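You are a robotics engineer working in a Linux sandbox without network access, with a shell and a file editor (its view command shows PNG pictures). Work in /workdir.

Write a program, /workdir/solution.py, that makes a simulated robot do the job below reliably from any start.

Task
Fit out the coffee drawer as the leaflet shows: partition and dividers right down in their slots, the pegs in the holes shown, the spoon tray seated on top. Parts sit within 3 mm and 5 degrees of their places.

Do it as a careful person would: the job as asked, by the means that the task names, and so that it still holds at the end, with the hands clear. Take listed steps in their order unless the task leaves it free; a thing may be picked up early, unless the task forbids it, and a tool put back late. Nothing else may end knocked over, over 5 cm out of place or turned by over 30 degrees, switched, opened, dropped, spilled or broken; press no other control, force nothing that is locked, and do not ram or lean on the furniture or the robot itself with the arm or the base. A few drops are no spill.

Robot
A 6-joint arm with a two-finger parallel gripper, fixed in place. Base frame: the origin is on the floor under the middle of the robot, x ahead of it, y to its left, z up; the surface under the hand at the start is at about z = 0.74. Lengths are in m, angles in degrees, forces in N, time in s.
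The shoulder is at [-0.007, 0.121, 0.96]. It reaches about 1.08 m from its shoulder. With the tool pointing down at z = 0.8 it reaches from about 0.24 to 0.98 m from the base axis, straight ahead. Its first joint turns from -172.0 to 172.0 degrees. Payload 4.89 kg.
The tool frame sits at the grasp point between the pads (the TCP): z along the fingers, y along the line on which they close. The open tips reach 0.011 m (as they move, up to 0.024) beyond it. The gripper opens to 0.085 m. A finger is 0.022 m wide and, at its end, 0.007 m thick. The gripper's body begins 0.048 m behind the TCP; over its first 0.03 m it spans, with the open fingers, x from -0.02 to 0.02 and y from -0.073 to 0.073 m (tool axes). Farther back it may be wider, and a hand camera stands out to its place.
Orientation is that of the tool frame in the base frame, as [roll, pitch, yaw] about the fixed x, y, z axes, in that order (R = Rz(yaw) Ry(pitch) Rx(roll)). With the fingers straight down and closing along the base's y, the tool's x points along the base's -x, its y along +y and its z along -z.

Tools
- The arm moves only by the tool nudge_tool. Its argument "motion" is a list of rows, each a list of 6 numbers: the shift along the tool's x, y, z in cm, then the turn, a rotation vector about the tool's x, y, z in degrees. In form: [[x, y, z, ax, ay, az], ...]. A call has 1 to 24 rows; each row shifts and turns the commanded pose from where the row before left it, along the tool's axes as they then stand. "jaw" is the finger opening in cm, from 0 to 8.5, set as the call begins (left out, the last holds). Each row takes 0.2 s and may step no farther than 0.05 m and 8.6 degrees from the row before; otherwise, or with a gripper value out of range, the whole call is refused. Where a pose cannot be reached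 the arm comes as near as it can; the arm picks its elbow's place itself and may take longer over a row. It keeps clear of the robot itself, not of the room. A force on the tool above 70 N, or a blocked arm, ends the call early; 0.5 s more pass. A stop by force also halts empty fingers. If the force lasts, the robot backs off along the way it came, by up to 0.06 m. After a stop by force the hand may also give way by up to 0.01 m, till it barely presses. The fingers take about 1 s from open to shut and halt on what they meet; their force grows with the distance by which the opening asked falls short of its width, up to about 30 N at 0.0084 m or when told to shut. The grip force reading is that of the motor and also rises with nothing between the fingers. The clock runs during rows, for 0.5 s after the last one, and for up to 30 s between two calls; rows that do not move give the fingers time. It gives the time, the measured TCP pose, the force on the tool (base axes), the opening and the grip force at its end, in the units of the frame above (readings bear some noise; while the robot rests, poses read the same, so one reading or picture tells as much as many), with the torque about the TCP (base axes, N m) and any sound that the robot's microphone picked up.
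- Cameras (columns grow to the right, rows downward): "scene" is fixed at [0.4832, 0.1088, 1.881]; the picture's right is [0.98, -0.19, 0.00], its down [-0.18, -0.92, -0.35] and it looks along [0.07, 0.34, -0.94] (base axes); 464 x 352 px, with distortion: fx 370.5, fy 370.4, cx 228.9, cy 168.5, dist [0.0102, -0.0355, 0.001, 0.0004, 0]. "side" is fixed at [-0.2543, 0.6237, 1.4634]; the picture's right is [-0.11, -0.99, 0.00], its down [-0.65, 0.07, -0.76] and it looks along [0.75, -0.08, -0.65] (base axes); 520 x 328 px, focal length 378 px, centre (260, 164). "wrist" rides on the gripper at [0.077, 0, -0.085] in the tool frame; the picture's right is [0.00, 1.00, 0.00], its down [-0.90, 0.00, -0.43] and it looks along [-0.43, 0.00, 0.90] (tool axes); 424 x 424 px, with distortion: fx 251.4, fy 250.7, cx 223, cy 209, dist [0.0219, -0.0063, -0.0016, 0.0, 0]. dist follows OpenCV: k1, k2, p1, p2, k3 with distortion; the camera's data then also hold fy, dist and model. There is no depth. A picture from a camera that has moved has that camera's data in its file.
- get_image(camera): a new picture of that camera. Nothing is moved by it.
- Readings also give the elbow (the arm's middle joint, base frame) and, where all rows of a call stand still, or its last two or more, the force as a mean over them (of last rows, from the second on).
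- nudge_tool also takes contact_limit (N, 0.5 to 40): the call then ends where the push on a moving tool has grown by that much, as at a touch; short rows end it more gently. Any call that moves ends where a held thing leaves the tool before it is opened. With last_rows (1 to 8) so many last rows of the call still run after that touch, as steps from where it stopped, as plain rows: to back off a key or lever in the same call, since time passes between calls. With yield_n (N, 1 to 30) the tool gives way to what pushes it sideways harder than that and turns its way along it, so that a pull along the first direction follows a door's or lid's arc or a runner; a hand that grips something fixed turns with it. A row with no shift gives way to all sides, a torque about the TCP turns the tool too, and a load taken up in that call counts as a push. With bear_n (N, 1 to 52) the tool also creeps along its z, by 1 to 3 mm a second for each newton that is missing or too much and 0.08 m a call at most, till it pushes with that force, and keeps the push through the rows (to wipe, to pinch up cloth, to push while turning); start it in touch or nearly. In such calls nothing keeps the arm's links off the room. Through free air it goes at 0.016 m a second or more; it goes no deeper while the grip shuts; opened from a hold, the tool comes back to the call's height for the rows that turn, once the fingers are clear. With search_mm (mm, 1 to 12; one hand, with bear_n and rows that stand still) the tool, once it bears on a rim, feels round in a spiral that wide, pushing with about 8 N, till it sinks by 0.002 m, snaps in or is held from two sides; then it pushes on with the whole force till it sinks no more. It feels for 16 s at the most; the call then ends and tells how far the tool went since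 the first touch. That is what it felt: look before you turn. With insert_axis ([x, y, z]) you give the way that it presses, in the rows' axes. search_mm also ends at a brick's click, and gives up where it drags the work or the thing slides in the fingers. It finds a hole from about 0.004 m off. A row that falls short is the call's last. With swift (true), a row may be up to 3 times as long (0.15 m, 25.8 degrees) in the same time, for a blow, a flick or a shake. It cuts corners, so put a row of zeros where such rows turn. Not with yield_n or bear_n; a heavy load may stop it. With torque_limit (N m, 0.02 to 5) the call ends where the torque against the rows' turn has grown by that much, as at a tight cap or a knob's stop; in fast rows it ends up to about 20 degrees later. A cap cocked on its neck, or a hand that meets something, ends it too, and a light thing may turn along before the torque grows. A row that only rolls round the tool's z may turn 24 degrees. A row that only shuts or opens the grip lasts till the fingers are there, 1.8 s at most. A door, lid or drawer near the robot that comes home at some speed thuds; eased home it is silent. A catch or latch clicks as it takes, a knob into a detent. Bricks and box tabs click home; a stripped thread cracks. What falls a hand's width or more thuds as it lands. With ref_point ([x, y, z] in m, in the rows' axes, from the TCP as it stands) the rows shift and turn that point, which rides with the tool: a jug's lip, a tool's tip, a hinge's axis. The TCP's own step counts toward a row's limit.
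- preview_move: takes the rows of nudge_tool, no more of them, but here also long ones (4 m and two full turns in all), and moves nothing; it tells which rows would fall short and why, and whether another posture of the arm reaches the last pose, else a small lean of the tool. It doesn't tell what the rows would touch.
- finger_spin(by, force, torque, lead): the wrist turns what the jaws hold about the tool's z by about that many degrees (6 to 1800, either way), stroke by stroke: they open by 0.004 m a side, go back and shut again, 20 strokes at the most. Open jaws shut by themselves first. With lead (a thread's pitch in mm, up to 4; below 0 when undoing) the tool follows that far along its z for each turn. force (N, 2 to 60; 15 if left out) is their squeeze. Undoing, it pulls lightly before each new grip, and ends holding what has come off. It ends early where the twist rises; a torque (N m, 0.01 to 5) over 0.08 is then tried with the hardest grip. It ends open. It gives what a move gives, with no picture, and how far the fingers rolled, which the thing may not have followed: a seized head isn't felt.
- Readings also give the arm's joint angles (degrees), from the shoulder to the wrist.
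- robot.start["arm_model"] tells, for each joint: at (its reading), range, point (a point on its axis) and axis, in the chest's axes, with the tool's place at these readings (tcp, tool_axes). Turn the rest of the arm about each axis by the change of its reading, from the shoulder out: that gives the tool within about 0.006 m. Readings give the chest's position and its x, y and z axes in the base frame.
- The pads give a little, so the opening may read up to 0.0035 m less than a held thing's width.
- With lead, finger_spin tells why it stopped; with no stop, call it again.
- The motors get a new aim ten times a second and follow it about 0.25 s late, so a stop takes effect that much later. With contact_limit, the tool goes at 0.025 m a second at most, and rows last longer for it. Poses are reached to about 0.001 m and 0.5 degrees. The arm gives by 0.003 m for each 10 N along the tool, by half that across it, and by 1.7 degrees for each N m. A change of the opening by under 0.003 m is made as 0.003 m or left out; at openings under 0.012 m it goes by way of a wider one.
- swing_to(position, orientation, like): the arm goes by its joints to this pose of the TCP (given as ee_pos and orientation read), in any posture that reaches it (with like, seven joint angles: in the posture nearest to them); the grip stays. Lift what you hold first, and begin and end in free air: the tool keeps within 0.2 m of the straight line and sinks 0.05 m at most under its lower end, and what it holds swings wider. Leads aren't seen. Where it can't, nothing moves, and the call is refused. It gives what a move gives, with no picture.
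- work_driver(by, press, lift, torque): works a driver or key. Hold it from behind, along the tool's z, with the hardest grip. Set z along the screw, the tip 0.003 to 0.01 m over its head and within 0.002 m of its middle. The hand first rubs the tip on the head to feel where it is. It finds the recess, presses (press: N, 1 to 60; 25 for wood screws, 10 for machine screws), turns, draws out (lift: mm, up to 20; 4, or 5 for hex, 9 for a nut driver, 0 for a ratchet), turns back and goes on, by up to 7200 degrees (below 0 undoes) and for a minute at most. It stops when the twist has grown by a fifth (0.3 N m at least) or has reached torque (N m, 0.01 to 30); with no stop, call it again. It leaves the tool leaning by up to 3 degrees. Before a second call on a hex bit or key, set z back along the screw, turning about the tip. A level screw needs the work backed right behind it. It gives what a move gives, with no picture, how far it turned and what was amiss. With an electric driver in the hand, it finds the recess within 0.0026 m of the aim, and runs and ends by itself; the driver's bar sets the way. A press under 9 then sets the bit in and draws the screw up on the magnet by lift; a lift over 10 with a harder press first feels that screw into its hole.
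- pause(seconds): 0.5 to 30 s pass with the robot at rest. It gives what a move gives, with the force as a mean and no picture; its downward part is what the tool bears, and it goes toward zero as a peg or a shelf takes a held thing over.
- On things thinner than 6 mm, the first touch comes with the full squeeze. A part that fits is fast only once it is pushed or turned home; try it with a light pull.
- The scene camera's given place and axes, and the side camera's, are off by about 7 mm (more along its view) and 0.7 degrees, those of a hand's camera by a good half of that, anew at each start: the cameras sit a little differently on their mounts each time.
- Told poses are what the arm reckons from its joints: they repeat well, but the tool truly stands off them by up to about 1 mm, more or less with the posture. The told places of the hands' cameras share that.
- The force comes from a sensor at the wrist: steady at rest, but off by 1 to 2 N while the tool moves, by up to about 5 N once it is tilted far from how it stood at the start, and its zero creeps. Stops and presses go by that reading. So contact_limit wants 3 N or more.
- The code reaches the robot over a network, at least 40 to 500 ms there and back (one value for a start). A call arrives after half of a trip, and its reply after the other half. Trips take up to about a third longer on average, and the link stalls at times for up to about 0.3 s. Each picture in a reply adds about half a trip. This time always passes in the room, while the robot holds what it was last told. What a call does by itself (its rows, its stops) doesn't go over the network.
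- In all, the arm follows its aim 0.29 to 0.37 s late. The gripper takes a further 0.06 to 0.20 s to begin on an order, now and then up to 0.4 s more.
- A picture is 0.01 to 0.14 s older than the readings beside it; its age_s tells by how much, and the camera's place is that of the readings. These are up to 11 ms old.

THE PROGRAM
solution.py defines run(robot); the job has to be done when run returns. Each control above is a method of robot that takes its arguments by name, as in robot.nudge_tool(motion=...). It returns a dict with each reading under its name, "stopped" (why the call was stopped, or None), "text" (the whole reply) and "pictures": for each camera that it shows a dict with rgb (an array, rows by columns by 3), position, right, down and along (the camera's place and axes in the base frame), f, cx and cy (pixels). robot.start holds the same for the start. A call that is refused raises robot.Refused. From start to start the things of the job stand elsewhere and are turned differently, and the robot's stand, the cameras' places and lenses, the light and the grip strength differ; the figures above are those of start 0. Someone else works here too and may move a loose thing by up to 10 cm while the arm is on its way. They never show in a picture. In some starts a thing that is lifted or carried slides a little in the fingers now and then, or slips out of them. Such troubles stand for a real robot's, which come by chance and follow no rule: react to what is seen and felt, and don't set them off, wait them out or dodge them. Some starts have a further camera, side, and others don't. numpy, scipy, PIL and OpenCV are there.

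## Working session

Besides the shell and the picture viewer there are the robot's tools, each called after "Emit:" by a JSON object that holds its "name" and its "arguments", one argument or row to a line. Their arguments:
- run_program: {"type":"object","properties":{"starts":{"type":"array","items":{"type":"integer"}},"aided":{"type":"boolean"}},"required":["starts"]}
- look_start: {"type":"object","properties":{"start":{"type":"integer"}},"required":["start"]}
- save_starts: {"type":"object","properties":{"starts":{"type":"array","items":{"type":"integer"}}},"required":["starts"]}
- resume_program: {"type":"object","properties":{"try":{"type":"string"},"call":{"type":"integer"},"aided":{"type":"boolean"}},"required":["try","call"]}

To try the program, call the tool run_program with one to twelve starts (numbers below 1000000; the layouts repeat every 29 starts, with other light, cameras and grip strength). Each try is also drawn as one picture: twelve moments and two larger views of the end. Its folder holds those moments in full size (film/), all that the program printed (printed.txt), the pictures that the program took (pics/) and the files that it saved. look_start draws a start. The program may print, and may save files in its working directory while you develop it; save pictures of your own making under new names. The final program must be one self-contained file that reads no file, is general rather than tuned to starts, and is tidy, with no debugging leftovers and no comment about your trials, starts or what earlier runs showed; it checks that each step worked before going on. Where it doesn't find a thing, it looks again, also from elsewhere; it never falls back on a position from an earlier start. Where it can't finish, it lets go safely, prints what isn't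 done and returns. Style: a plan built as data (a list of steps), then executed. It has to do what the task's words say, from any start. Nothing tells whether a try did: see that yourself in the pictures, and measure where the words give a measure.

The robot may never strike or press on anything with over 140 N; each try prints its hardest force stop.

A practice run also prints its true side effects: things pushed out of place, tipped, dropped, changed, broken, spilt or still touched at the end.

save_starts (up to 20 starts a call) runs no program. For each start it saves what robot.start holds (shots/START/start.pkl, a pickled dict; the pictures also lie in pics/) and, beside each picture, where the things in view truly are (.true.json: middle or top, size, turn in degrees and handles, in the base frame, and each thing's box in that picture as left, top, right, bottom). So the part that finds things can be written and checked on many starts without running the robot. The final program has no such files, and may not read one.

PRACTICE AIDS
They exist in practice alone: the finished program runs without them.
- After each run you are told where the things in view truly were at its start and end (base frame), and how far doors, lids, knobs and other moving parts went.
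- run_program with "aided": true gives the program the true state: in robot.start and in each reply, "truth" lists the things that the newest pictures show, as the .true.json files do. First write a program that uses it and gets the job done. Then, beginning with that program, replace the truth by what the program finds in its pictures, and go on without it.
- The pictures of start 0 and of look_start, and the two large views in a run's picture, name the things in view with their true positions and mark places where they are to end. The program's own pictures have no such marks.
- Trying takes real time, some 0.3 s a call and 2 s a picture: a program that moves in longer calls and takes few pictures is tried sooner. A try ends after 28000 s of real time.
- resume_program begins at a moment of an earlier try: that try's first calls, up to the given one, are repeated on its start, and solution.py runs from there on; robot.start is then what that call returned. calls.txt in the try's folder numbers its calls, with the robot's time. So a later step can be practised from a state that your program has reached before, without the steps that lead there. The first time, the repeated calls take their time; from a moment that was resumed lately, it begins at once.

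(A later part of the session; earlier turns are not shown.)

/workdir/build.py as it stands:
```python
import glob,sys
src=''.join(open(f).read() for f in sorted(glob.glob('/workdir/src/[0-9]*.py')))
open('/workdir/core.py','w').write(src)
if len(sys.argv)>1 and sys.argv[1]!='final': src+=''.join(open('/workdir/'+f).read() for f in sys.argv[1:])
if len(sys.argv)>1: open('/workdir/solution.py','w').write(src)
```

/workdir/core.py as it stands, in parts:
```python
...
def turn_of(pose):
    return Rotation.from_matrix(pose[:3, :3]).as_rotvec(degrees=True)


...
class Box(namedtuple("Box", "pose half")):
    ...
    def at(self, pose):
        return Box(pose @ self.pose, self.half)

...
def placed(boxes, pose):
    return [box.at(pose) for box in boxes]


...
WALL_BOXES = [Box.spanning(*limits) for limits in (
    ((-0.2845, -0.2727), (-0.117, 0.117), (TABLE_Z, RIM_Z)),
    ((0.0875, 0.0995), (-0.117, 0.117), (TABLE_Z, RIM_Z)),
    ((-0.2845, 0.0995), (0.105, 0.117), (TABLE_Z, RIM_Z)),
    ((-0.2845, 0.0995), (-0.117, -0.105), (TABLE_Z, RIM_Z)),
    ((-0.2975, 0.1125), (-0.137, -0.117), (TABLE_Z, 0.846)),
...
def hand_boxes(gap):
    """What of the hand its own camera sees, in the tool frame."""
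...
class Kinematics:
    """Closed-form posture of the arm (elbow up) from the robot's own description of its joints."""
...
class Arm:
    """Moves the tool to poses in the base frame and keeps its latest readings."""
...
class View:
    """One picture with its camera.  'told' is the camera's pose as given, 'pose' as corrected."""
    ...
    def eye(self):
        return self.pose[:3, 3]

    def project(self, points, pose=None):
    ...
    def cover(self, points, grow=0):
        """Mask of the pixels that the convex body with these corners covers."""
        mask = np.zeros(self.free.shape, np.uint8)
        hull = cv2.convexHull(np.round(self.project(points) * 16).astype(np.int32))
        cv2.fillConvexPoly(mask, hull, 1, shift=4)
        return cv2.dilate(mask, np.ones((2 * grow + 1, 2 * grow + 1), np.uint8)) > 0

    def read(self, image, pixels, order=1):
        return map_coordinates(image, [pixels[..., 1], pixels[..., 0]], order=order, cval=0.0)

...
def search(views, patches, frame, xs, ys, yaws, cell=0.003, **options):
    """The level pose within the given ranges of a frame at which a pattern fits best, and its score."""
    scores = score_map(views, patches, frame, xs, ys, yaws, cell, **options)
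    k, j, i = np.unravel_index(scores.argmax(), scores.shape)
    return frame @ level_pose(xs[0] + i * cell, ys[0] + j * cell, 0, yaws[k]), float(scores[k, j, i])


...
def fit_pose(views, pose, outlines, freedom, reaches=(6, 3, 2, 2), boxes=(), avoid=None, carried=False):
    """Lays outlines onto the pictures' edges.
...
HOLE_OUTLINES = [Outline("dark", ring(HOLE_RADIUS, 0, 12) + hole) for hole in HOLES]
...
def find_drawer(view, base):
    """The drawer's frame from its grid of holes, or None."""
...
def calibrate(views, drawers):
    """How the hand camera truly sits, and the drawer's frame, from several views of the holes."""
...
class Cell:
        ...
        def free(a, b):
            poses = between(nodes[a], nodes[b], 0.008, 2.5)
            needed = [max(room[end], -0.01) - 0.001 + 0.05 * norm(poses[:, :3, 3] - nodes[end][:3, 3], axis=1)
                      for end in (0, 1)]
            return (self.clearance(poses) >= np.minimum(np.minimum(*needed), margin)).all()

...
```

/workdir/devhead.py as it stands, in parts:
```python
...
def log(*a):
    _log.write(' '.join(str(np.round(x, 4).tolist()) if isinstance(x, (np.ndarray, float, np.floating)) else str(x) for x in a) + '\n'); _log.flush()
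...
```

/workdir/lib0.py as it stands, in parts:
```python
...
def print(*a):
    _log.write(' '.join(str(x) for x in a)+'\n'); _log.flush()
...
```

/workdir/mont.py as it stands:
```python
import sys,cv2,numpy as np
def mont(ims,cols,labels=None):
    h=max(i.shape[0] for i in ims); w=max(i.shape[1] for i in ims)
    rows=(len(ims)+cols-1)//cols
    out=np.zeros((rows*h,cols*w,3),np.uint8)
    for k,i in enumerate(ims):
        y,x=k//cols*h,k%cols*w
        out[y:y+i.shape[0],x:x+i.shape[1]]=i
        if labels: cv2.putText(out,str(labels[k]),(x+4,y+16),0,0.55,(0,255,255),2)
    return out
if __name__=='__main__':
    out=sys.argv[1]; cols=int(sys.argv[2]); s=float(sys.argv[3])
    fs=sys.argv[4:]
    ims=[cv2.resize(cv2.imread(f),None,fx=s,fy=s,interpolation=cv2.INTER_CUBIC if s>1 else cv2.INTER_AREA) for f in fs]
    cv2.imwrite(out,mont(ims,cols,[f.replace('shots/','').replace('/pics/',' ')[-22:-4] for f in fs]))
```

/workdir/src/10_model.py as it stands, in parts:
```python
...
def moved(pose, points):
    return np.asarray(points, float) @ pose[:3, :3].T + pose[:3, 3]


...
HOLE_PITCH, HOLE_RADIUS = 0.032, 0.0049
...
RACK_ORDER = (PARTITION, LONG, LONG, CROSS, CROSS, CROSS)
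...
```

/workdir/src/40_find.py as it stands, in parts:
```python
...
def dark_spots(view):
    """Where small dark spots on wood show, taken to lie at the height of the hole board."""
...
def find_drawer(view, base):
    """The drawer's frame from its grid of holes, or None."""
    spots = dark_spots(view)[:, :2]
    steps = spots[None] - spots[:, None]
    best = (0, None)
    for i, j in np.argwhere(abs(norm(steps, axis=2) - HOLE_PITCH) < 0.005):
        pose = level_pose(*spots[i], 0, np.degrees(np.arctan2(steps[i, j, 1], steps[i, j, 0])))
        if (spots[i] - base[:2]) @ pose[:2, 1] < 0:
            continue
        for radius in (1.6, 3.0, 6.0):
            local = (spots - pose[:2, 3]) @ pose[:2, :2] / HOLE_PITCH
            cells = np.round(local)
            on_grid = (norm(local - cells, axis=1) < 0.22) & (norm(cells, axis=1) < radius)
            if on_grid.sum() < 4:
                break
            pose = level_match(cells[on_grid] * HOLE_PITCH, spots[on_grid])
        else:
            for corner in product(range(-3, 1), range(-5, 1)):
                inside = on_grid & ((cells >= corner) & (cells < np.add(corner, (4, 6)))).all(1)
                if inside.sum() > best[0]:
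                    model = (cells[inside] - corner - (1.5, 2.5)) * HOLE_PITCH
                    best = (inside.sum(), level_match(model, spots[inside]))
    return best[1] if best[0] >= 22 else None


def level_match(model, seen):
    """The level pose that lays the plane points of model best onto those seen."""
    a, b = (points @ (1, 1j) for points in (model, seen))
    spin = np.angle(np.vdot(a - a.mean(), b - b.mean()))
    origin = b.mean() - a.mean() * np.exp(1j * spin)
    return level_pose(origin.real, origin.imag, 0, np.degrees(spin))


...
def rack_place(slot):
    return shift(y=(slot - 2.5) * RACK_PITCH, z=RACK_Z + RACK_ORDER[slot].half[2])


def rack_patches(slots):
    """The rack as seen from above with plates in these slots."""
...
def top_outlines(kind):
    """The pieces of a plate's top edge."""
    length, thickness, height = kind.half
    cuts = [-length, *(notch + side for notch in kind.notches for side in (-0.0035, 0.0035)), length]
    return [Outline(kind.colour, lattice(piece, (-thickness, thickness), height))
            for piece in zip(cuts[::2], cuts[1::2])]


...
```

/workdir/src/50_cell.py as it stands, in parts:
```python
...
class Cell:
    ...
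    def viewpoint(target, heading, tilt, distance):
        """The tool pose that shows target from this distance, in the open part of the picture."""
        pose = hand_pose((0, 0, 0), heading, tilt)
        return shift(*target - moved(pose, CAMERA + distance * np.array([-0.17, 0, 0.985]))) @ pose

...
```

Emit:
{"name": "run_program", "arguments": {
  "starts": [1,2,12],
  "aided": true
}}

```text
start 1: the program ran to its end; ended at 64 s after 33 calls; force stops 0; side effects: none; picture: runs/008_start1/film.png
truly, at the start (base frame, m): coffee drawer middle [0.541, 0.446, 0.793], turned -39.0 degrees; drawer partition middle [0.378, 0.667, 0.781], turned 44.0 degrees; long divider middle [0.353, 0.693, 0.771], turned 44.0 degrees; long divider middle [0.328, 0.719, 0.771], turned 44.0 degrees; cross divider middle [0.303, 0.745, 0.771], turned 44.0 degrees; cross divider middle [0.278, 0.771, 0.771], turned 44.0 degrees; cross divider middle [0.253, 0.797, 0.771], turned 44.0 degrees; saucer peg middle [0.644, 0.175, 0.774], turned -176.0 degrees; saucer peg middle [0.773, 0.272, 0.783], turned -39.0 degrees; saucer peg middle [0.807, 0.314, 0.783], turned -39.0 degrees; saucer peg middle [0.888, 0.326, 0.751], turned -129.0 degrees; spoon tray middle [0.897, 0.156, 0.754], turned -116.0 degrees; drilled peg block middle [0.79, 0.293, 0.75], turned -39.0 degrees
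truly, at the end (base frame, m): coffee drawer middle [0.541, 0.446, 0.793], turned -39.0 degrees; drawer partition middle [0.378, 0.667, 0.781], turned 44.0 degrees; long divider middle [0.353, 0.693, 0.771], turned 44.0 degrees; long divider middle [0.328, 0.719, 0.771], turned 44.0 degrees; cross divider middle [0.303, 0.745, 0.771], turned 44.0 degrees; cross divider middle [0.278, 0.771, 0.771], turned 44.0 degrees; cross divider middle [0.253, 0.797, 0.771], turned 44.0 degrees; saucer peg middle [0.644, 0.175, 0.774], turned -176.0 degrees; saucer peg middle [0.773, 0.272, 0.783], turned -39.0 degrees; saucer peg middle [0.807, 0.314, 0.783], turned -39.0 degrees; saucer peg middle [0.888, 0.326, 0.751], turned -129.0 degrees; spoon tray middle [0.897, 0.156, 0.754], turned -116.0 degrees; slotted divider holder middle [0.315, 0.732, 0.75], turned -46.0 degrees; leaflet middle [0.716, 0.681, 0.949], turned -37.0 degrees

start 2: the program ran to its end; ended at 60 s after 35 calls; force stops 0; side effects: none; picture: runs/008_start2/film.png
truly, at the start (base frame, m): coffee drawer middle [0.469, 0.401, 0.793], turned -46.0 degrees; drawer partition middle [0.3, 0.592, 0.781], turned 53.0 degrees; long divider middle [0.271, 0.613, 0.771], turned 53.0 degrees; long divider middle [0.243, 0.635, 0.771], turned 53.0 degrees; cross divider middle [0.214, 0.657, 0.771], turned 53.0 degrees; cross divider middle [0.185, 0.679, 0.771], turned 53.0 degrees; cross divider middle [0.157, 0.7, 0.771], turned 53.0 degrees; saucer peg middle [0.562, 0.032, 0.774], turned 169.0 degrees; saucer peg middle [0.696, 0.229, 0.783], turned -51.0 degrees; saucer peg middle [0.764, 0.143, 0.774], turned -77.0 degrees; saucer peg middle [0.826, 0.387, 0.774], turned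 99.0 degrees; spoon tray middle [0.879, 0.217, 0.754], turned -40.0 degrees; drilled peg block middle [0.717, 0.246, 0.75], turned -51.0 degrees
truly, at the end (base frame, m): coffee drawer middle [0.469, 0.401, 0.793], turned -46.0 degrees; drawer partition middle [0.3, 0.592, 0.781], turned 53.0 degrees; long divider middle [0.271, 0.613, 0.771], turned 53.0 degrees; long divider middle [0.243, 0.635, 0.771], turned 53.0 degrees; cross divider middle [0.214, 0.657, 0.771], turned 53.0 degrees; cross divider middle [0.185, 0.679, 0.771], turned 53.0 degrees; cross divider middle [0.157, 0.7, 0.771], turned 53.0 degrees; saucer peg middle [0.562, 0.032, 0.774], turned 169.0 degrees; saucer peg middle [0.696, 0.229, 0.783], turned -51.0 degrees; saucer peg middle [0.764, 0.143, 0.774], turned -77.0 degrees; saucer peg middle [0.826, 0.387, 0.774], turned 99.0 degrees; spoon tray middle [0.879, 0.217, 0.754], turned -40.0 degrees; slotted divider holder middle [0.228, 0.646, 0.75], turned -37.0 degrees; leaflet middle [0.681, 0.645, 0.949], turned -37.0 degrees

start 12: the program ran to its end; ended at 76 s after 35 calls; force stops 0; side effects: none; picture: runs/008_start12/film.png
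truly, at the start (base frame, m): coffee drawer middle [0.465, -0.568, 0.793], turned -132.0 degrees; drawer partition middle [0.557, -0.288, 0.781], turned -40.0 degrees; long divider middle [0.58, -0.26, 0.771], turned -40.0 degrees; long divider middle [0.604, -0.233, 0.771], turned -40.0 degrees; cross divider middle [0.627, -0.205, 0.771], turned -40.0 degrees; cross divider middle [0.65, -0.178, 0.771], turned -40.0 degrees; cross divider middle [0.673, -0.15, 0.771], turned -40.0 degrees; saucer peg middle [0.311, -0.737, 0.751], turned 85.0 degrees; saucer peg middle [0.247, -0.729, 0.783], turned -146.0 degrees; saucer peg middle [0.277, -0.774, 0.783], turned -146.0 degrees; saucer peg middle [0.466, -0.944, 0.774], turned 174.0 degrees; spoon tray middle [0.259, -1.001, 0.754], turned 31.0 degrees; drilled peg block middle [0.262, -0.752, 0.75], turned -146.0 degrees
truly, at the end (base frame, m): coffee drawer middle [0.465, -0.568, 0.793], turned -132.0 degrees; drawer partition middle [0.557, -0.288, 0.781], turned -40.0 degrees; long divider middle [0.58, -0.26, 0.771], turned -40.0 degrees; long divider middle [0.604, -0.233, 0.771], turned -40.0 degrees; cross divider middle [0.627, -0.205, 0.771], turned -40.0 degrees; cross divider middle [0.65, -0.178, 0.771], turned -40.0 degrees; cross divider middle [0.673, -0.15, 0.771], turned -40.0 degrees; saucer peg middle [0.311, -0.737, 0.751], turned 85.0 degrees; saucer peg middle [0.247, -0.729, 0.783], turned -146.0 degrees; saucer peg middle [0.277, -0.774, 0.783], turned -146.0 degrees; saucer peg middle [0.466, -0.944, 0.774], turned 174.0 degrees; spoon tray middle [0.259, -1.001, 0.754], turned 31.0 degrees; slotted divider holder middle [0.615, -0.219, 0.75], turned -130.0 degrees; leaflet middle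 [0.716, -0.752, 0.949], turned -127.0 degrees
```

```bash
cd /workdir; cut -c1-330 runs/008_start12/log.txt; grep -h -E "^(leaflet|cal)|Error|STOP" runs/008_start{1,2}/log.txt; python3 mont.py v/a.png 6 0.75 runs/008_start12/pics/0[0-9][1-9]_*.png runs/008_start12/pics/0[1-9]0_*.png
```

```text
#1 nudge rows=19  t=4.8 p=[0.012, -0.4774, 1.03] o=[179.9, 0.3, 84.2] F=[0.8, 0.2, 0.3] M=[-0.03, 0.09, 0.0] gap=0.0853 g=0.1 J=[-112.0, -2.1, 0.0, 108.9, 107.0, 89.9, -16.2]  {"joints allow a turn about the tool's z of": [190.0, -150.0]}
#2 image scene
#3 nudge rows=20  t=10.5 p=[0.4696, -0.5624, 1.18] o=[179.6, 49.9, 137.5] F=[2.0, 0.2, -2.3] M=[-0.16, 0.06, -0.1] gap=0.0853 g=0.0 J=[-73.3, 7.3, 0.0, 100.0, 152.7, 66.6, -21.0]  {"joints allow a turn about the tool's z of": [190.0, -150.0]}
#4 image wrist
leaflet [-110.0, 300.0, 0.0] [0.0, 0.0, 6.0] 0.6181
#5 nudge rows=11  t=14.4 p=[0.6225, -0.7011, 1.0225] o=[-179.9, 39.9, 144.3] F=[1.4, 0.2, -1.5] M=[-0.08, 0.06, -0.04] gap=0.0853 g=0.0 J=[-64.7, 42.3, 0.0, 66.3, 144.8, 72.0, -23.0]  {"joints allow a turn about the tool's z of": [190.0, -150.0]}
#6 image wrist
#7 nudge rows=19  t=19.9 p=[0.4479, -0.6209, 0.8875] o=[-179.9, 0.0, -132.3] F=[0.2, 0.2, 0.6] M=[-0.03, -0.01, 0.0] gap=0.0853 g=0.1 J=[-68.6, 38.3, 0.0, 76.5, 114.8, 89.9, -116.3]  {"joints allow a turn about the tool's z of": [290.0, -50.0]}
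#8 image wrist
#9 nudge rows=11  t=23.8 p=[0.4012, -0.6529, 0.9002] o=[179.7, 24.9, -176.9] F=[1.2, 0.2, -1.1] M=[0.0, 0.1, 0.01] gap=0.0853 g=0.1 J=[-81.0, 35.5, 0.0, 83.6, 121.4, 65.2, -83.7]  {"joints allow a turn about the tool's z of": [250.0, -90.0]}
#10 image wrist
#11 nudge rows=11  t=27.6 p=[0.4397, -0.6686, 0.9748] o=[-180.0, 0.3, 138.2] F=[-0.2, 0.4, -0.3] M=[-0.08, -0.05, -0.01] gap=0.0853 g=0.1 J=[-70.5, 39.6, 0.0, 60.9, 100.7, 89.8, -28.7]  {"joints allow a turn about the tool's z of": [200.0, -140.0]}
#12 image wrist
#13 nudge rows=6  t=30.6 p=[0.4065, -0.6401, 0.9101] o=[180.0, 21.7, 137.8] F=[1.4, 0.0, -0.5] M=[-0.02, 0.15, 0.0] gap=0.0853 g=0.1 J=[-76.2, 30.1, 0.0, 94.7, 143.0, 78.1, -32.1]  {"joints allow a turn about the tool's z of": [200.0, -140.0]}
#14 image wrist
#15 nudge rows=10  t=34.3 p=[0.4201, -0.6316, 0.9011] o=[-179.9, 25.2, 93.1] F=[0.9, 0.2, -0.2] M=[-0.04, 0.14, -0.01] gap=0.0853 g=0.2 J=[-68.3, 31.7, 0.0, 96.5, 152.2, 97.9, 17.0]  {"joints allow a turn about the tool's z of": [150.0, -190.0]}
#16 image wrist
#17 nudge rows=11  t=38.1 p=[0.3925, -0.6825, 0.8862] o=[179.8, 0.0, 48.0] F=[0.2, 0.6, 0.3] M=[-0.1, 0.02, 0.0] gap=0.0853 g=0.1 J=[-74.2, 41.9, 0.0, 70.4, 112.4, 89.9, 57.7]  {"joints allow a turn about the tool's z of": [110.0, -230.0]}
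#18 image wrist
#19 nudge rows=4  t=40.5 p=[0.3678, -0.7093, 0.9409] o=[-179.9, -15.0, 47.6] F=[0.5, 0.5, -0.2] M=[-0.11, 0.05, 0.0] gap=0.0853 g=0.1 J=[-80.2, 45.9, 0.0, 53.7, 90.1, 78.3, 51.1]  {"joints allow a turn about the tool's z of": [120.0, -220.0]}
#20 image wrist
cal 7 [6.5, -6.0, -3.3] [-0.87, -0.21, -0.57] [426.0, -655.7, -2.6] [-0.0, 0.0, -131.67] 0.3837
#21 nudge rows=19  t=46.9 p=[0.1543, -0.7769, 1.0075] o=[179.9, -0.3, 138.6] F=[0.2, 0.1, 0.3] M=[-0.01, 0.0, 0.0] gap=0.0853 g=0.0 J=[-92.9, 41.4, 0.0, 52.7, 93.9, 90.2, -51.5]  {"joints allow a turn about the tool's z of": [220.0, -120.0]}
#22 image wrist
#23 nudge rows=15  t=51.5 p=[0.2265, -0.7543, 0.9784] o=[179.8, 20.2, 68.5] F=[0.3, 0.5, 0.7] M=[-0.03, 0.02, -0.01] gap=0.0853 g=0.0 J=[-84.8, 32.9, 0.0, 78.4, 129.6, 98.7, 25.3]  {"joints allow a turn about the tool's z of": [150.0, -200.0]}
#24 image wrist
#25 nudge rows=8  t=54.8 p=[0.3327, -0.877, 0.9792] o=[179.9, 20.0, 68.0] F=[0.3, 0.9, 0.7] M=[-0.1, 0.01, 0.05] gap=0.0853 g=0.0 J=[-78.2, 57.3, 0.0, 34.5, 108.7, 100.9, 32.2]  {"joints allow a turn about the tool's z of": [140.0, -200.0]}
#26 image wrist
#27 nudge rows=15  t=59.5 p=[0.2524, -0.8895, 1.0014] o=[179.7, 15.0, 138.3] F=[1.2, 0.8, -0.8] M=[-0.11, 0.13, -0.03] gap=0.0853 g=0.0 J=[-89.3, 58.4, 0.0, 26.5, 94.9, 78.8, -46.6]  {"joints allow a turn about the tool's z of": [220.0, -120.0]}
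#28 image wrist
#29 nudge rows=5  t=62.1 p=[0.3262, -0.9079, 0.9718] o=[-179.9, 24.8, 148.5] F=[1.5, 0.0, -0.4] M=[-0.01, 0.19, -0.01] gap=0.0853 g=0.1 J=[-87.0, 61.7, 0.0, 27.7, 104.2, 69.9, -52.7]  {"joints allow a turn about the tool's z of": [220.0, -120.0]}
#30 image wrist
#31 nudge rows=24  t=68.6 p=[0.7061, -0.3299, 1.0219] o=[-179.9, 6.0, 138.9] F=[0.1, 0.5, -0.6] M=[-0.05, -0.04, 0.0] gap=0.0853 g=0.0 J=[-37.6, 28.8, 0.0, 73.0, 107.8, 90.4, 3.5]  {"joints allow a turn about the tool's z of": [170.0, -170.0]}
#32 nudge rows=5  t=70.7 p=[0.7285, -0.2959, 1.0255] o=[-180.0, 5.1, 138.6] F=[0.2, 0.2, 0.4] M=[-0.03, 0.01, 0.0] gap=0.0853 g=0.0 J=[-34.2, 30.0, 0.0, 70.3, 105.3, 90.7, 7.2]  {"joints allow a turn about the tool's z of": [160.0, -180.0]}
#33 image wrist
#34 nudge rows=13  t=74.9 p=[0.6864, -0.3219, 1.002] o=[180.0, 15.0, -162.0] F=[0.8, 0.2, -0.1] M=[-0.03, 0.08, 0.01] gap=0.0853 g=0.0 J=[-42.7, 24.6, 0.0, 83.8, 115.8, 76.9, -59.9]  {"joints allow a turn about the tool's z of": [230.0, -110.0]}
#35 image wrist
leaflet [-90.0, 275.0, 0.0] [0.0, 0.0, 2.0] 0.6246
cal 7 [1.8, -1.1, -3.0] [0.06, -0.54, 0.4] [630.2, 410.6, 0.1] [0.0, 0.0, -39.5] 0.1931
leaflet [-130.0, 300.0, 0.0] [0.0, 0.0, 8.0] 0.6262
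cal 7 [1.0, 2.3, 7.2] [0.2, -0.41, 0.32] [552.4, 355.6, 0.2] [-0.0, 0.0, -46.12] 0.2035
```

View /workdir/v/a.png

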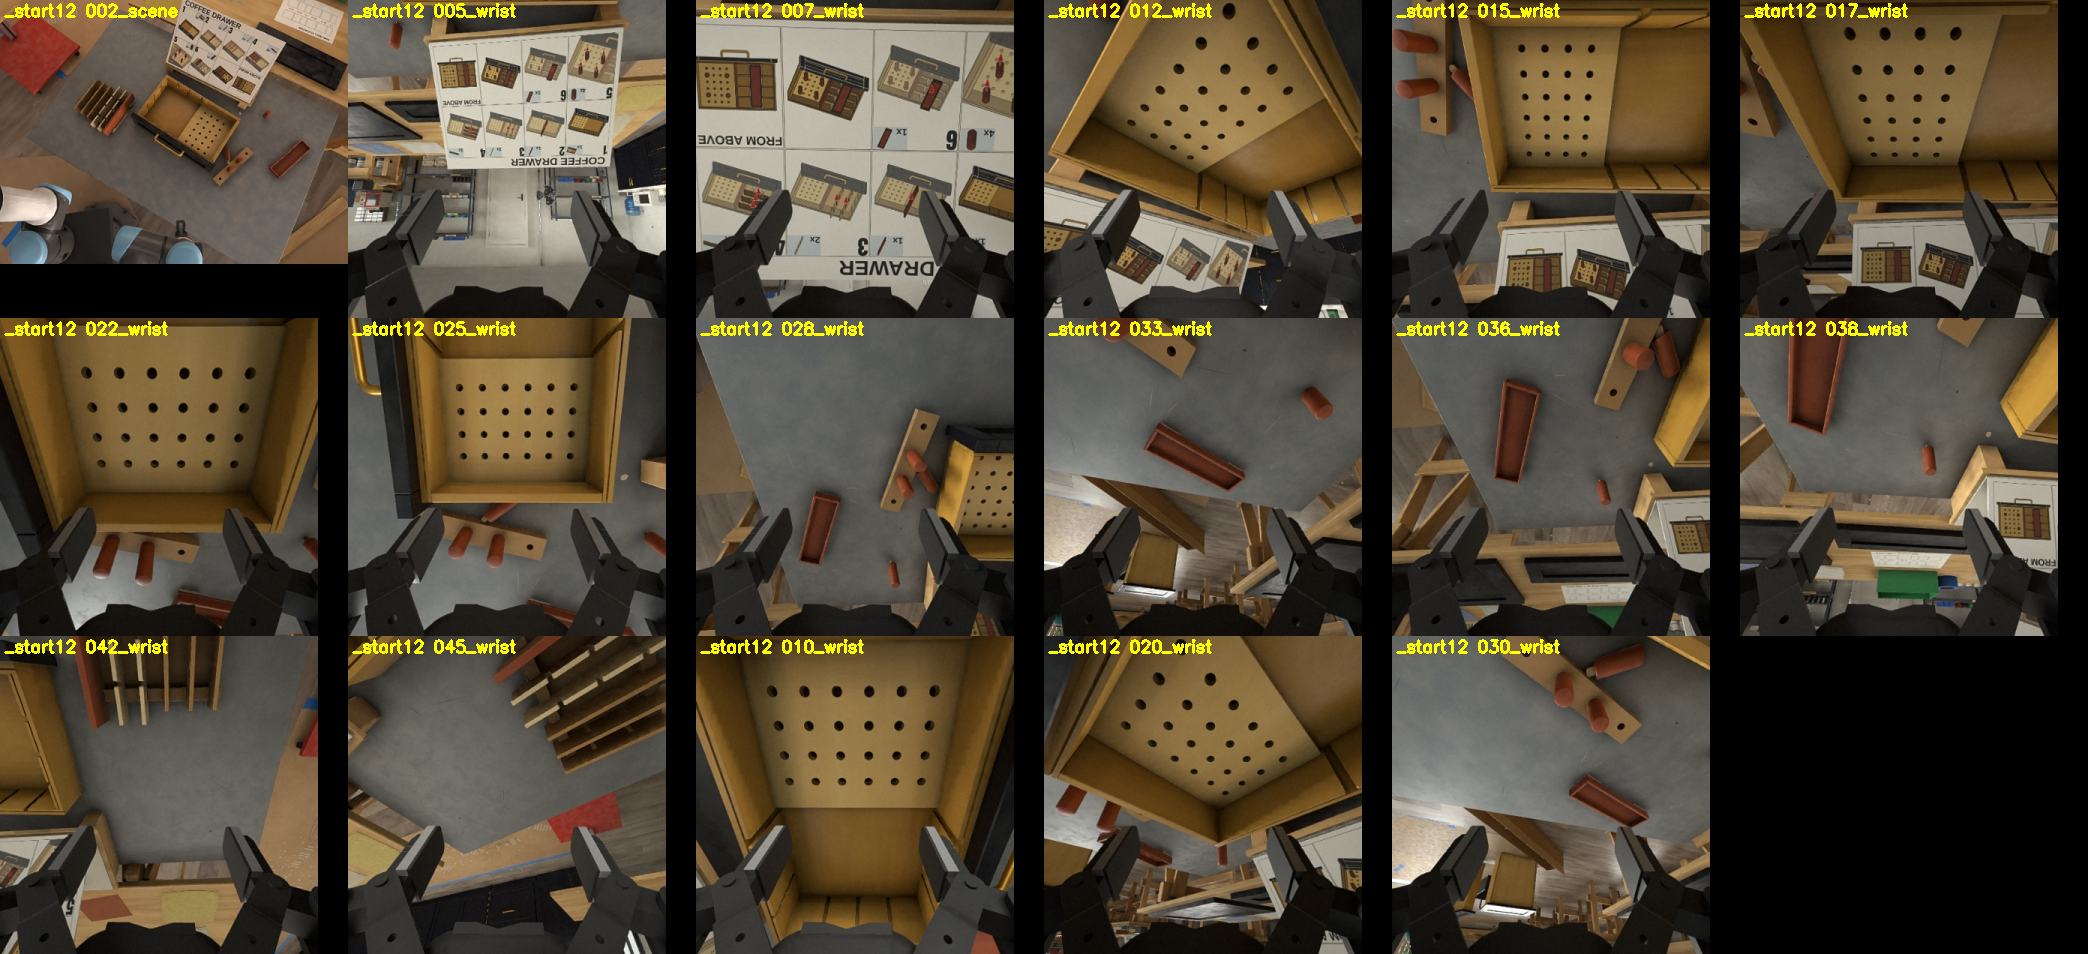

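```bash
cd /workdir && cat > off.py <<'E'
from core import *
import pickle,glob,time,os
from mont import mont
def pp(T): return f"{(T[:3,3]*1000).round(1).tolist()} {turn_of(T).round(2).tolist()}"
def start_of(run): return pickle.load(open(f'{run}/start.pkl','rb'))
def load(run,n,tint=None,corr=np.eye(4)):
    p=pickle.load(open(f'{run}/v{n:03d}.pkl','rb')); p['rgb']=cv2.imdecode(p['rgb'],1)
    v=View(p,tint,corr); v.truth=p['truth']; v.n=n; v.raw=p['rgb']; v.gap=p['gap']
    if p['rgb'].shape[0]==424:
        s=start_of(run); f=View(s['pictures']['wrist']); a=Arm(type('R',(),{'start':s}))
        v.tool=v.told@inv(f.told)@a.pose
        for box in hand_boxes(p['gap']): v.free[v.cover(box.at(v.tool).corners,2)]=0
    return v
def nums(run): return [int(f[-7:-4]) for f in sorted(glob.glob(f'{run}/v???.pkl'))]
def wrist_nums(run): return [int(l.split()[0][1:]) for l in open(f'{run}/log.txt') if l.strip().endswith('image wrist')]
def canvas(v,s=2): return cv2.resize(v.raw[...,::-1],None,fx=s,fy=s,interpolation=cv2.INTER_CUBIC)
def dots(im,px,col=(0,255,0),s=2,r=1):
    for p in np.reshape(px,(-1,2)): cv2.circle(im,tuple(np.round(((p+.5)*s-.5)*16).astype(int).tolist()),r*16,col,-1,cv2.LINE_AA,4)
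def hull(im,v,pts,col=(0,255,0),s=2):
    h=cv2.convexHull(np.round(((v.project(pts)+.5)*s-.5)*16).astype(np.int32)); cv2.polylines(im,[h],True,col,1,cv2.LINE_AA,4)
E
cat > t2.py <<'E'
from off import *
for run in ['runs/008_start12','runs/008_start1','runs/008_start2']:
    K=Kinematics(start_of(run)); N=wrist_nums(run)[2:9]
    V=[load(run,n) for n in N]; D=[find_drawer(v,K.base) for v in V]
    for v,d in zip(V,D): print(v.n,pp(d),v.tint.round(2))
    m,d,e=calibrate(V,D); print(pp(m),pp(d),e)
    for v,d0 in zip(V,D):
        v.pose=v.told@m
        f=fit_pose([v],d,HOLE_OUTLINES,(0.005,0.005,0.01,2,2,2),(3,2),placed(WALL_BOXES,d))
        g=fit_pose([v],d,HOLE_OUTLINES,(0.005,0.005,0,0,0,2),(3,2),placed(WALL_BOXES,d))
        print('  ',v.n,pp(inv(d)@f.pose),round(f.support,2),f.count,'|',pp(inv(d)@g.pose),round(g.support,2))
E
python3 t2.py
```

```text
8 [451.0, -677.5, 0.0] [-0.0, -0.0, -132.38] [1.01 1.   0.95]
10 [426.8, -659.5, 0.0] [-0.0, -0.0, -131.79] [1.03 1.   0.92]
12 [423.4, -659.5, 0.0] [-0.0, -0.0, -132.29] [1.02 1.   0.93]
14 [423.1, -659.9, 0.0] [-0.0, -0.0, -132.02] [1.03 1.   0.92]
16 [421.0, -657.9, 0.0] [-0.0, -0.0, -132.36] [1.02 1.   0.94]
18 [420.9, -654.2, 0.0] [-0.0, -0.0, -132.18] [1.   1.   0.96]
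20 [420.6, -654.6, 0.0] [-0.0, -0.0, -132.13] [1.   1.   0.95]
[6.5, -6.0, -3.3] [-0.87, -0.21, -0.57] [426.0, -655.7, -2.6] [-0.0, 0.0, -131.67] 0.3836933527440518
   8 [-2.6, -0.5, -0.4] [0.1, 0.29, -0.01] 1.0 608 | [1.3, -1.9, 0.0] [0.0, 0.0, -0.0] 1.0
   10 [-3.6, 4.0, 0.2] [0.39, 0.23, 0.04] 0.99 542 | [-0.6, -1.2, 0.0] [0.0, 0.0, 0.12] 1.0
   12 [0.2, 4.0, 0.0] [0.34, -0.02, 0.03] 1.0 430 | [-0.1, -0.4, 0.0] [0.0, -0.0, 0.02] 1.0
   14 [1.8, 5.5, 0.1] [0.43, -0.15, 0.0] 1.0 531 | [-0.1, -0.3, 0.0] [0.0, -0.0, 0.01] 1.0
   16 [6.9, 3.8, 0.3] [0.27, -0.48, -0.04] 1.0 546 | [0.6, 0.3, 0.0] [0.0, 0.0, -0.05] 0.99
   18 [5.1, 1.2, -0.3] [0.08, -0.38, 0.01] 1.0 614 | [0.0, 0.1, 0.0] [0.0, 0.0, 0.0] 0.99
   20 [2.0, 1.0, -0.2] [0.08, -0.14, 0.03] 1.0 457 | [0.2, -0.1, -0.0] [0.0, 0.0, 0.03] 1.0
6 [628.9, 411.4, 0.0] [0.0, 0.0, -38.99] [1.1  1.   0.95]
8 [630.4, 412.6, 0.0] [0.0, 0.0, -38.93] [1.1  1.   0.91]
10 [631.0, 412.2, 0.0] [0.0, 0.0, -38.85] [1.09 1.   0.93]
12 [631.5, 411.9, 0.0] [0.0, 0.0, -38.84] [1.09 1.   0.91]
14 [611.0, 386.0, 0.0] [0.0, 0.0, -39.82] [1.09 1.   0.92]
16 [631.6, 409.6, 0.0] [0.0, 0.0, -38.99] [1.07 1.   0.96]
18 [632.2, 409.5, 0.0] [0.0, 0.0, -38.95] [1.06 1.   0.95]
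[1.8, -1.1, -3.0] [0.06, -0.54, 0.4] [630.2, 410.6, 0.1] [0.0, 0.0, -39.5] 0.19309529315265567
   6 [0.4, 0.1, 0.0] [0.02, -0.03, 0.01] 1.0 618 | [0.1, -0.1, 0.0] [0.0, -0.0, 0.01] 1.0
   8 [-2.2, -2.3, -0.0] [-0.19, 0.16, 0.0] 1.0 552 | [-0.1, 0.2, -0.0] [0.0, -0.0, -0.08] 1.0
   10 [0.5, 0.2, -0.0] [0.01, -0.04, 0.01] 0.99 428 | [0.0, 0.1, 0.0] [-0.0, 0.0, 0.02] 0.99
   12 [-1.9, -1.4, 0.3] [-0.1, 0.13, 0.02] 1.0 546 | [-0.1, 0.1, 0.0] [-0.0, -0.0, -0.01] 1.0
   14 [-1.4, 0.4, 0.0] [0.01, 0.1, 0.01] 1.0 556 | [-0.2, 0.4, 0.0] [0.0, 0.0, -0.0] 1.0
   16 [-0.6, -3.3, 0.3] [-0.27, 0.05, 0.0] 1.0 618 | [0.1, 0.1, 0.0] [-0.0, 0.0, 0.03] 1.0
   18 [-0.7, -2.1, 0.1] [-0.16, 0.05, 0.04] 1.0 456 | [-0.0, 0.1, 0.0] [0.0, -0.0, 0.03] 1.0
8 [555.1, 352.8, 0.0] [0.0, 0.0, -45.73] [1.02 1.   0.98]
10 [552.6, 351.1, 0.0] [0.0, 0.0, -45.45] [1.04 1.   0.94]
12 [549.4, 353.6, 0.0] [0.0, 0.0, -45.78] [1.03 1.   0.95]
14 [548.9, 352.5, 0.0] [0.0, 0.0, -45.59] [1.04 1.   0.95]
16 [547.6, 356.2, 0.0] [0.0, 0.0, -45.85] [1.02 1.   0.97]
18 [549.9, 358.6, 0.0] [0.0, 0.0, -45.69] [1.01 1.   0.97]
20 [550.7, 358.2, 0.0] [0.0, 0.0, -45.68] [1.01 1.   0.96]
[1.0, 2.3, 7.2] [0.2, -0.41, 0.32] [552.4, 355.6, 0.2] [-0.0, 0.0, -46.12] 0.2034731499832454
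   8 [-0.4, 1.2, -0.1] [0.1, 0.03, 0.02] 1.0 644 | [0.1, -0.1, 0.0] [-0.0, 0.0, 0.03] 1.0
   10 [-1.8, 1.1, 0.2] [0.06, 0.14, 0.01] 1.0 558 | [-0.1, 0.4, 0.0] [-0.0, -0.0, 0.01] 1.0
   12 [-0.1, 0.6, -0.1] [0.05, 0.01, -0.0] 1.0 445 | [0.0, -0.0, 0.0] [-0.0, -0.0, -0.0] 1.0
   14 [-1.4, -0.7, 0.1] [-0.04, 0.1, 0.04] 1.0 571 | [-0.1, -0.2, 0.0] [-0.0, -0.0, 0.03] 1.0
   16 [-0.9, 0.9, -0.2] [0.07, 0.06, -0.0] 1.0 552 | [-0.1, -0.0, 0.0] [-0.0, -0.0, -0.03] 1.0
   18 [-2.4, -1.1, 0.2] [-0.08, 0.18, 0.0] 1.0 665 | [0.1, -0.0, 0.0] [-0.0, -0.0, 0.01] 1.0
   20 [-0.8, -0.9, 0.1] [-0.07, 0.06, -0.01] 1.0 483 | [0.0, 0.0, 0.0] [-0.0, -0.0, -0.01] 1.0
```

```bash
cd /workdir && python3 - <<'E'
s=open('src/40_find.py').read()
s=s.replace('''                if inside.sum() > best[0]:
                    model = (cells[inside] - corner - (1.5, 2.5)) * HOLE_PITCH
                    best = (inside.sum(), level_match(model, spots[inside]))
''','''                count = len(set(map(tuple, cells[inside])))
                if count > best[0]:
                    model = (cells[inside] - corner - (1.5, 2.5)) * HOLE_PITCH
                    best = (count, level_match(model, spots[inside]))
''')
open('src/40_find.py','w').write(s)
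s=open('src/50_cell.py').read()
s=s.replace("np.array([-0.17, 0, 0.985])","np.array([-0.23, 0, 0.973])")
open('src/50_cell.py','w').write(s)
E
python3 build.py; cat > t2.py <<'E'
from off import *
ims=[]
for run in ['runs/008_start12','runs/008_start1','runs/008_start2']:
    K=Kinematics(start_of(run)); W=wrist_nums(run); N=W[2:9]
    V=[load(run,n) for n in N]; D=[find_drawer(v,K.base) for v in V]
    for v,d in zip(V,D):
        print(v.n,pp(d) if d is not None else None,len(dark_spots(v)))
        if v.n in (8,14) and run[-1]!='2' or (v.n==8 and run[-2:]=='12'):
            im=canvas(v,1.5); dots(im,v.project(dark_spots(v)),s=1.5,r=2); ims.append(im)
    m,d,e=calibrate(*zip(*[(v,d) for v,d in zip(V,D) if d is not None])); print(pp(m),pp(d),e)
    R=[load(run,n,None,m) for n in W[-2:]]
    t=time.time(); r,sc=search(R,rack_patches(range(6)),d,(-0.58,-0.38),(-0.22,0.18),np.arange(45,136,2.),0.003); print(pp(r),sc,time.time()-t, [(o['centre'],o['yaw']) for o in R[0].truth if 'holder' in o['name']])
    for v in R[:1]:
        im=canvas(v,1.5)
        for k in range(6): hull(im,v,moved(r@rack_place(k),top_outlines(RACK_ORDER[k])[0].corners),s=1.5)
        ims.append(im)
cv2.imwrite('v/a.png',mont(ims,3))
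E
python3 t2.py
```

```text
8 [451.0, -677.5, 0.0] [-0.0, -0.0, -132.38] 62
10 [426.8, -659.5, 0.0] [-0.0, -0.0, -131.79] 74
12 [423.4, -659.5, 0.0] [-0.0, -0.0, -132.29] 108
14 [423.1, -659.9, 0.0] [-0.0, -0.0, -132.02] 81
16 [421.0, -657.9, 0.0] [-0.0, -0.0, -132.36] 74
18 [420.9, -654.2, 0.0] [-0.0, -0.0, -132.18] 64
20 [420.6, -654.6, 0.0] [-0.0, -0.0, -132.13] 69
[6.5, -6.0, -3.3] [-0.87, -0.21, -0.57] [426.0, -655.7, -2.6] [-0.0, 0.0, -131.67] 0.3836933527440518
[617.3, -218.2, -2.6] [-0.0, 0.0, -40.67] 0.6507053375244141 0.15660738945007324 [([0.615, -0.219, 0.75], -130.0)]
6 [628.9, 411.4, 0.0] [0.0, 0.0, -38.99] 61
8 [630.4, 412.6, 0.0] [0.0, 0.0, -38.93] 70
10 [631.0, 412.2, 0.0] [0.0, 0.0, -38.85] 90
12 [631.5, 411.9, 0.0] [0.0, 0.0, -38.84] 64
14 [632.1, 411.0, 0.0] [0.0, 0.0, -39.01] 70
16 [631.6, 409.6, 0.0] [0.0, 0.0, -38.99] 65
18 [632.2, 409.5, 0.0] [0.0, 0.0, -38.95] 71
[1.2, -1.0, -3.1] [0.05, -0.32, 0.03] [630.3, 410.7, 0.3] [0.0, 0.0, -39.08] 0.145743921065161
[314.0, 731.9, 0.3] [0.0, 0.0, 43.92] 0.9482711553573608 0.14683961868286133 [([0.315, 0.732, 0.75], -46.0)]
8 [555.1, 352.8, 0.0] [0.0, 0.0, -45.73] 66
10 [552.6, 351.1, 0.0] [0.0, 0.0, -45.45] 79
12 [549.4, 353.6, 0.0] [0.0, 0.0, -45.78] 101
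14 [548.9, 352.5, 0.0] [0.0, 0.0, -45.59] 70
16 [547.6, 356.2, 0.0] [0.0, 0.0, -45.85] 75
18 [549.9, 358.6, 0.0] [0.0, 0.0, -45.69] 62
20 [550.7, 358.2, 0.0] [0.0, 0.0, -45.68] 74
[1.0, 2.3, 7.2] [0.2, -0.41, 0.32] [552.4, 355.6, 0.2] [-0.0, 0.0, -46.12] 0.2034731499832454
[225.7, 646.4, 0.2] [0.0, 0.0, 52.88] 0.952102541923523 0.14847230911254883 [([0.228, 0.646, 0.75], -37.0)]
```

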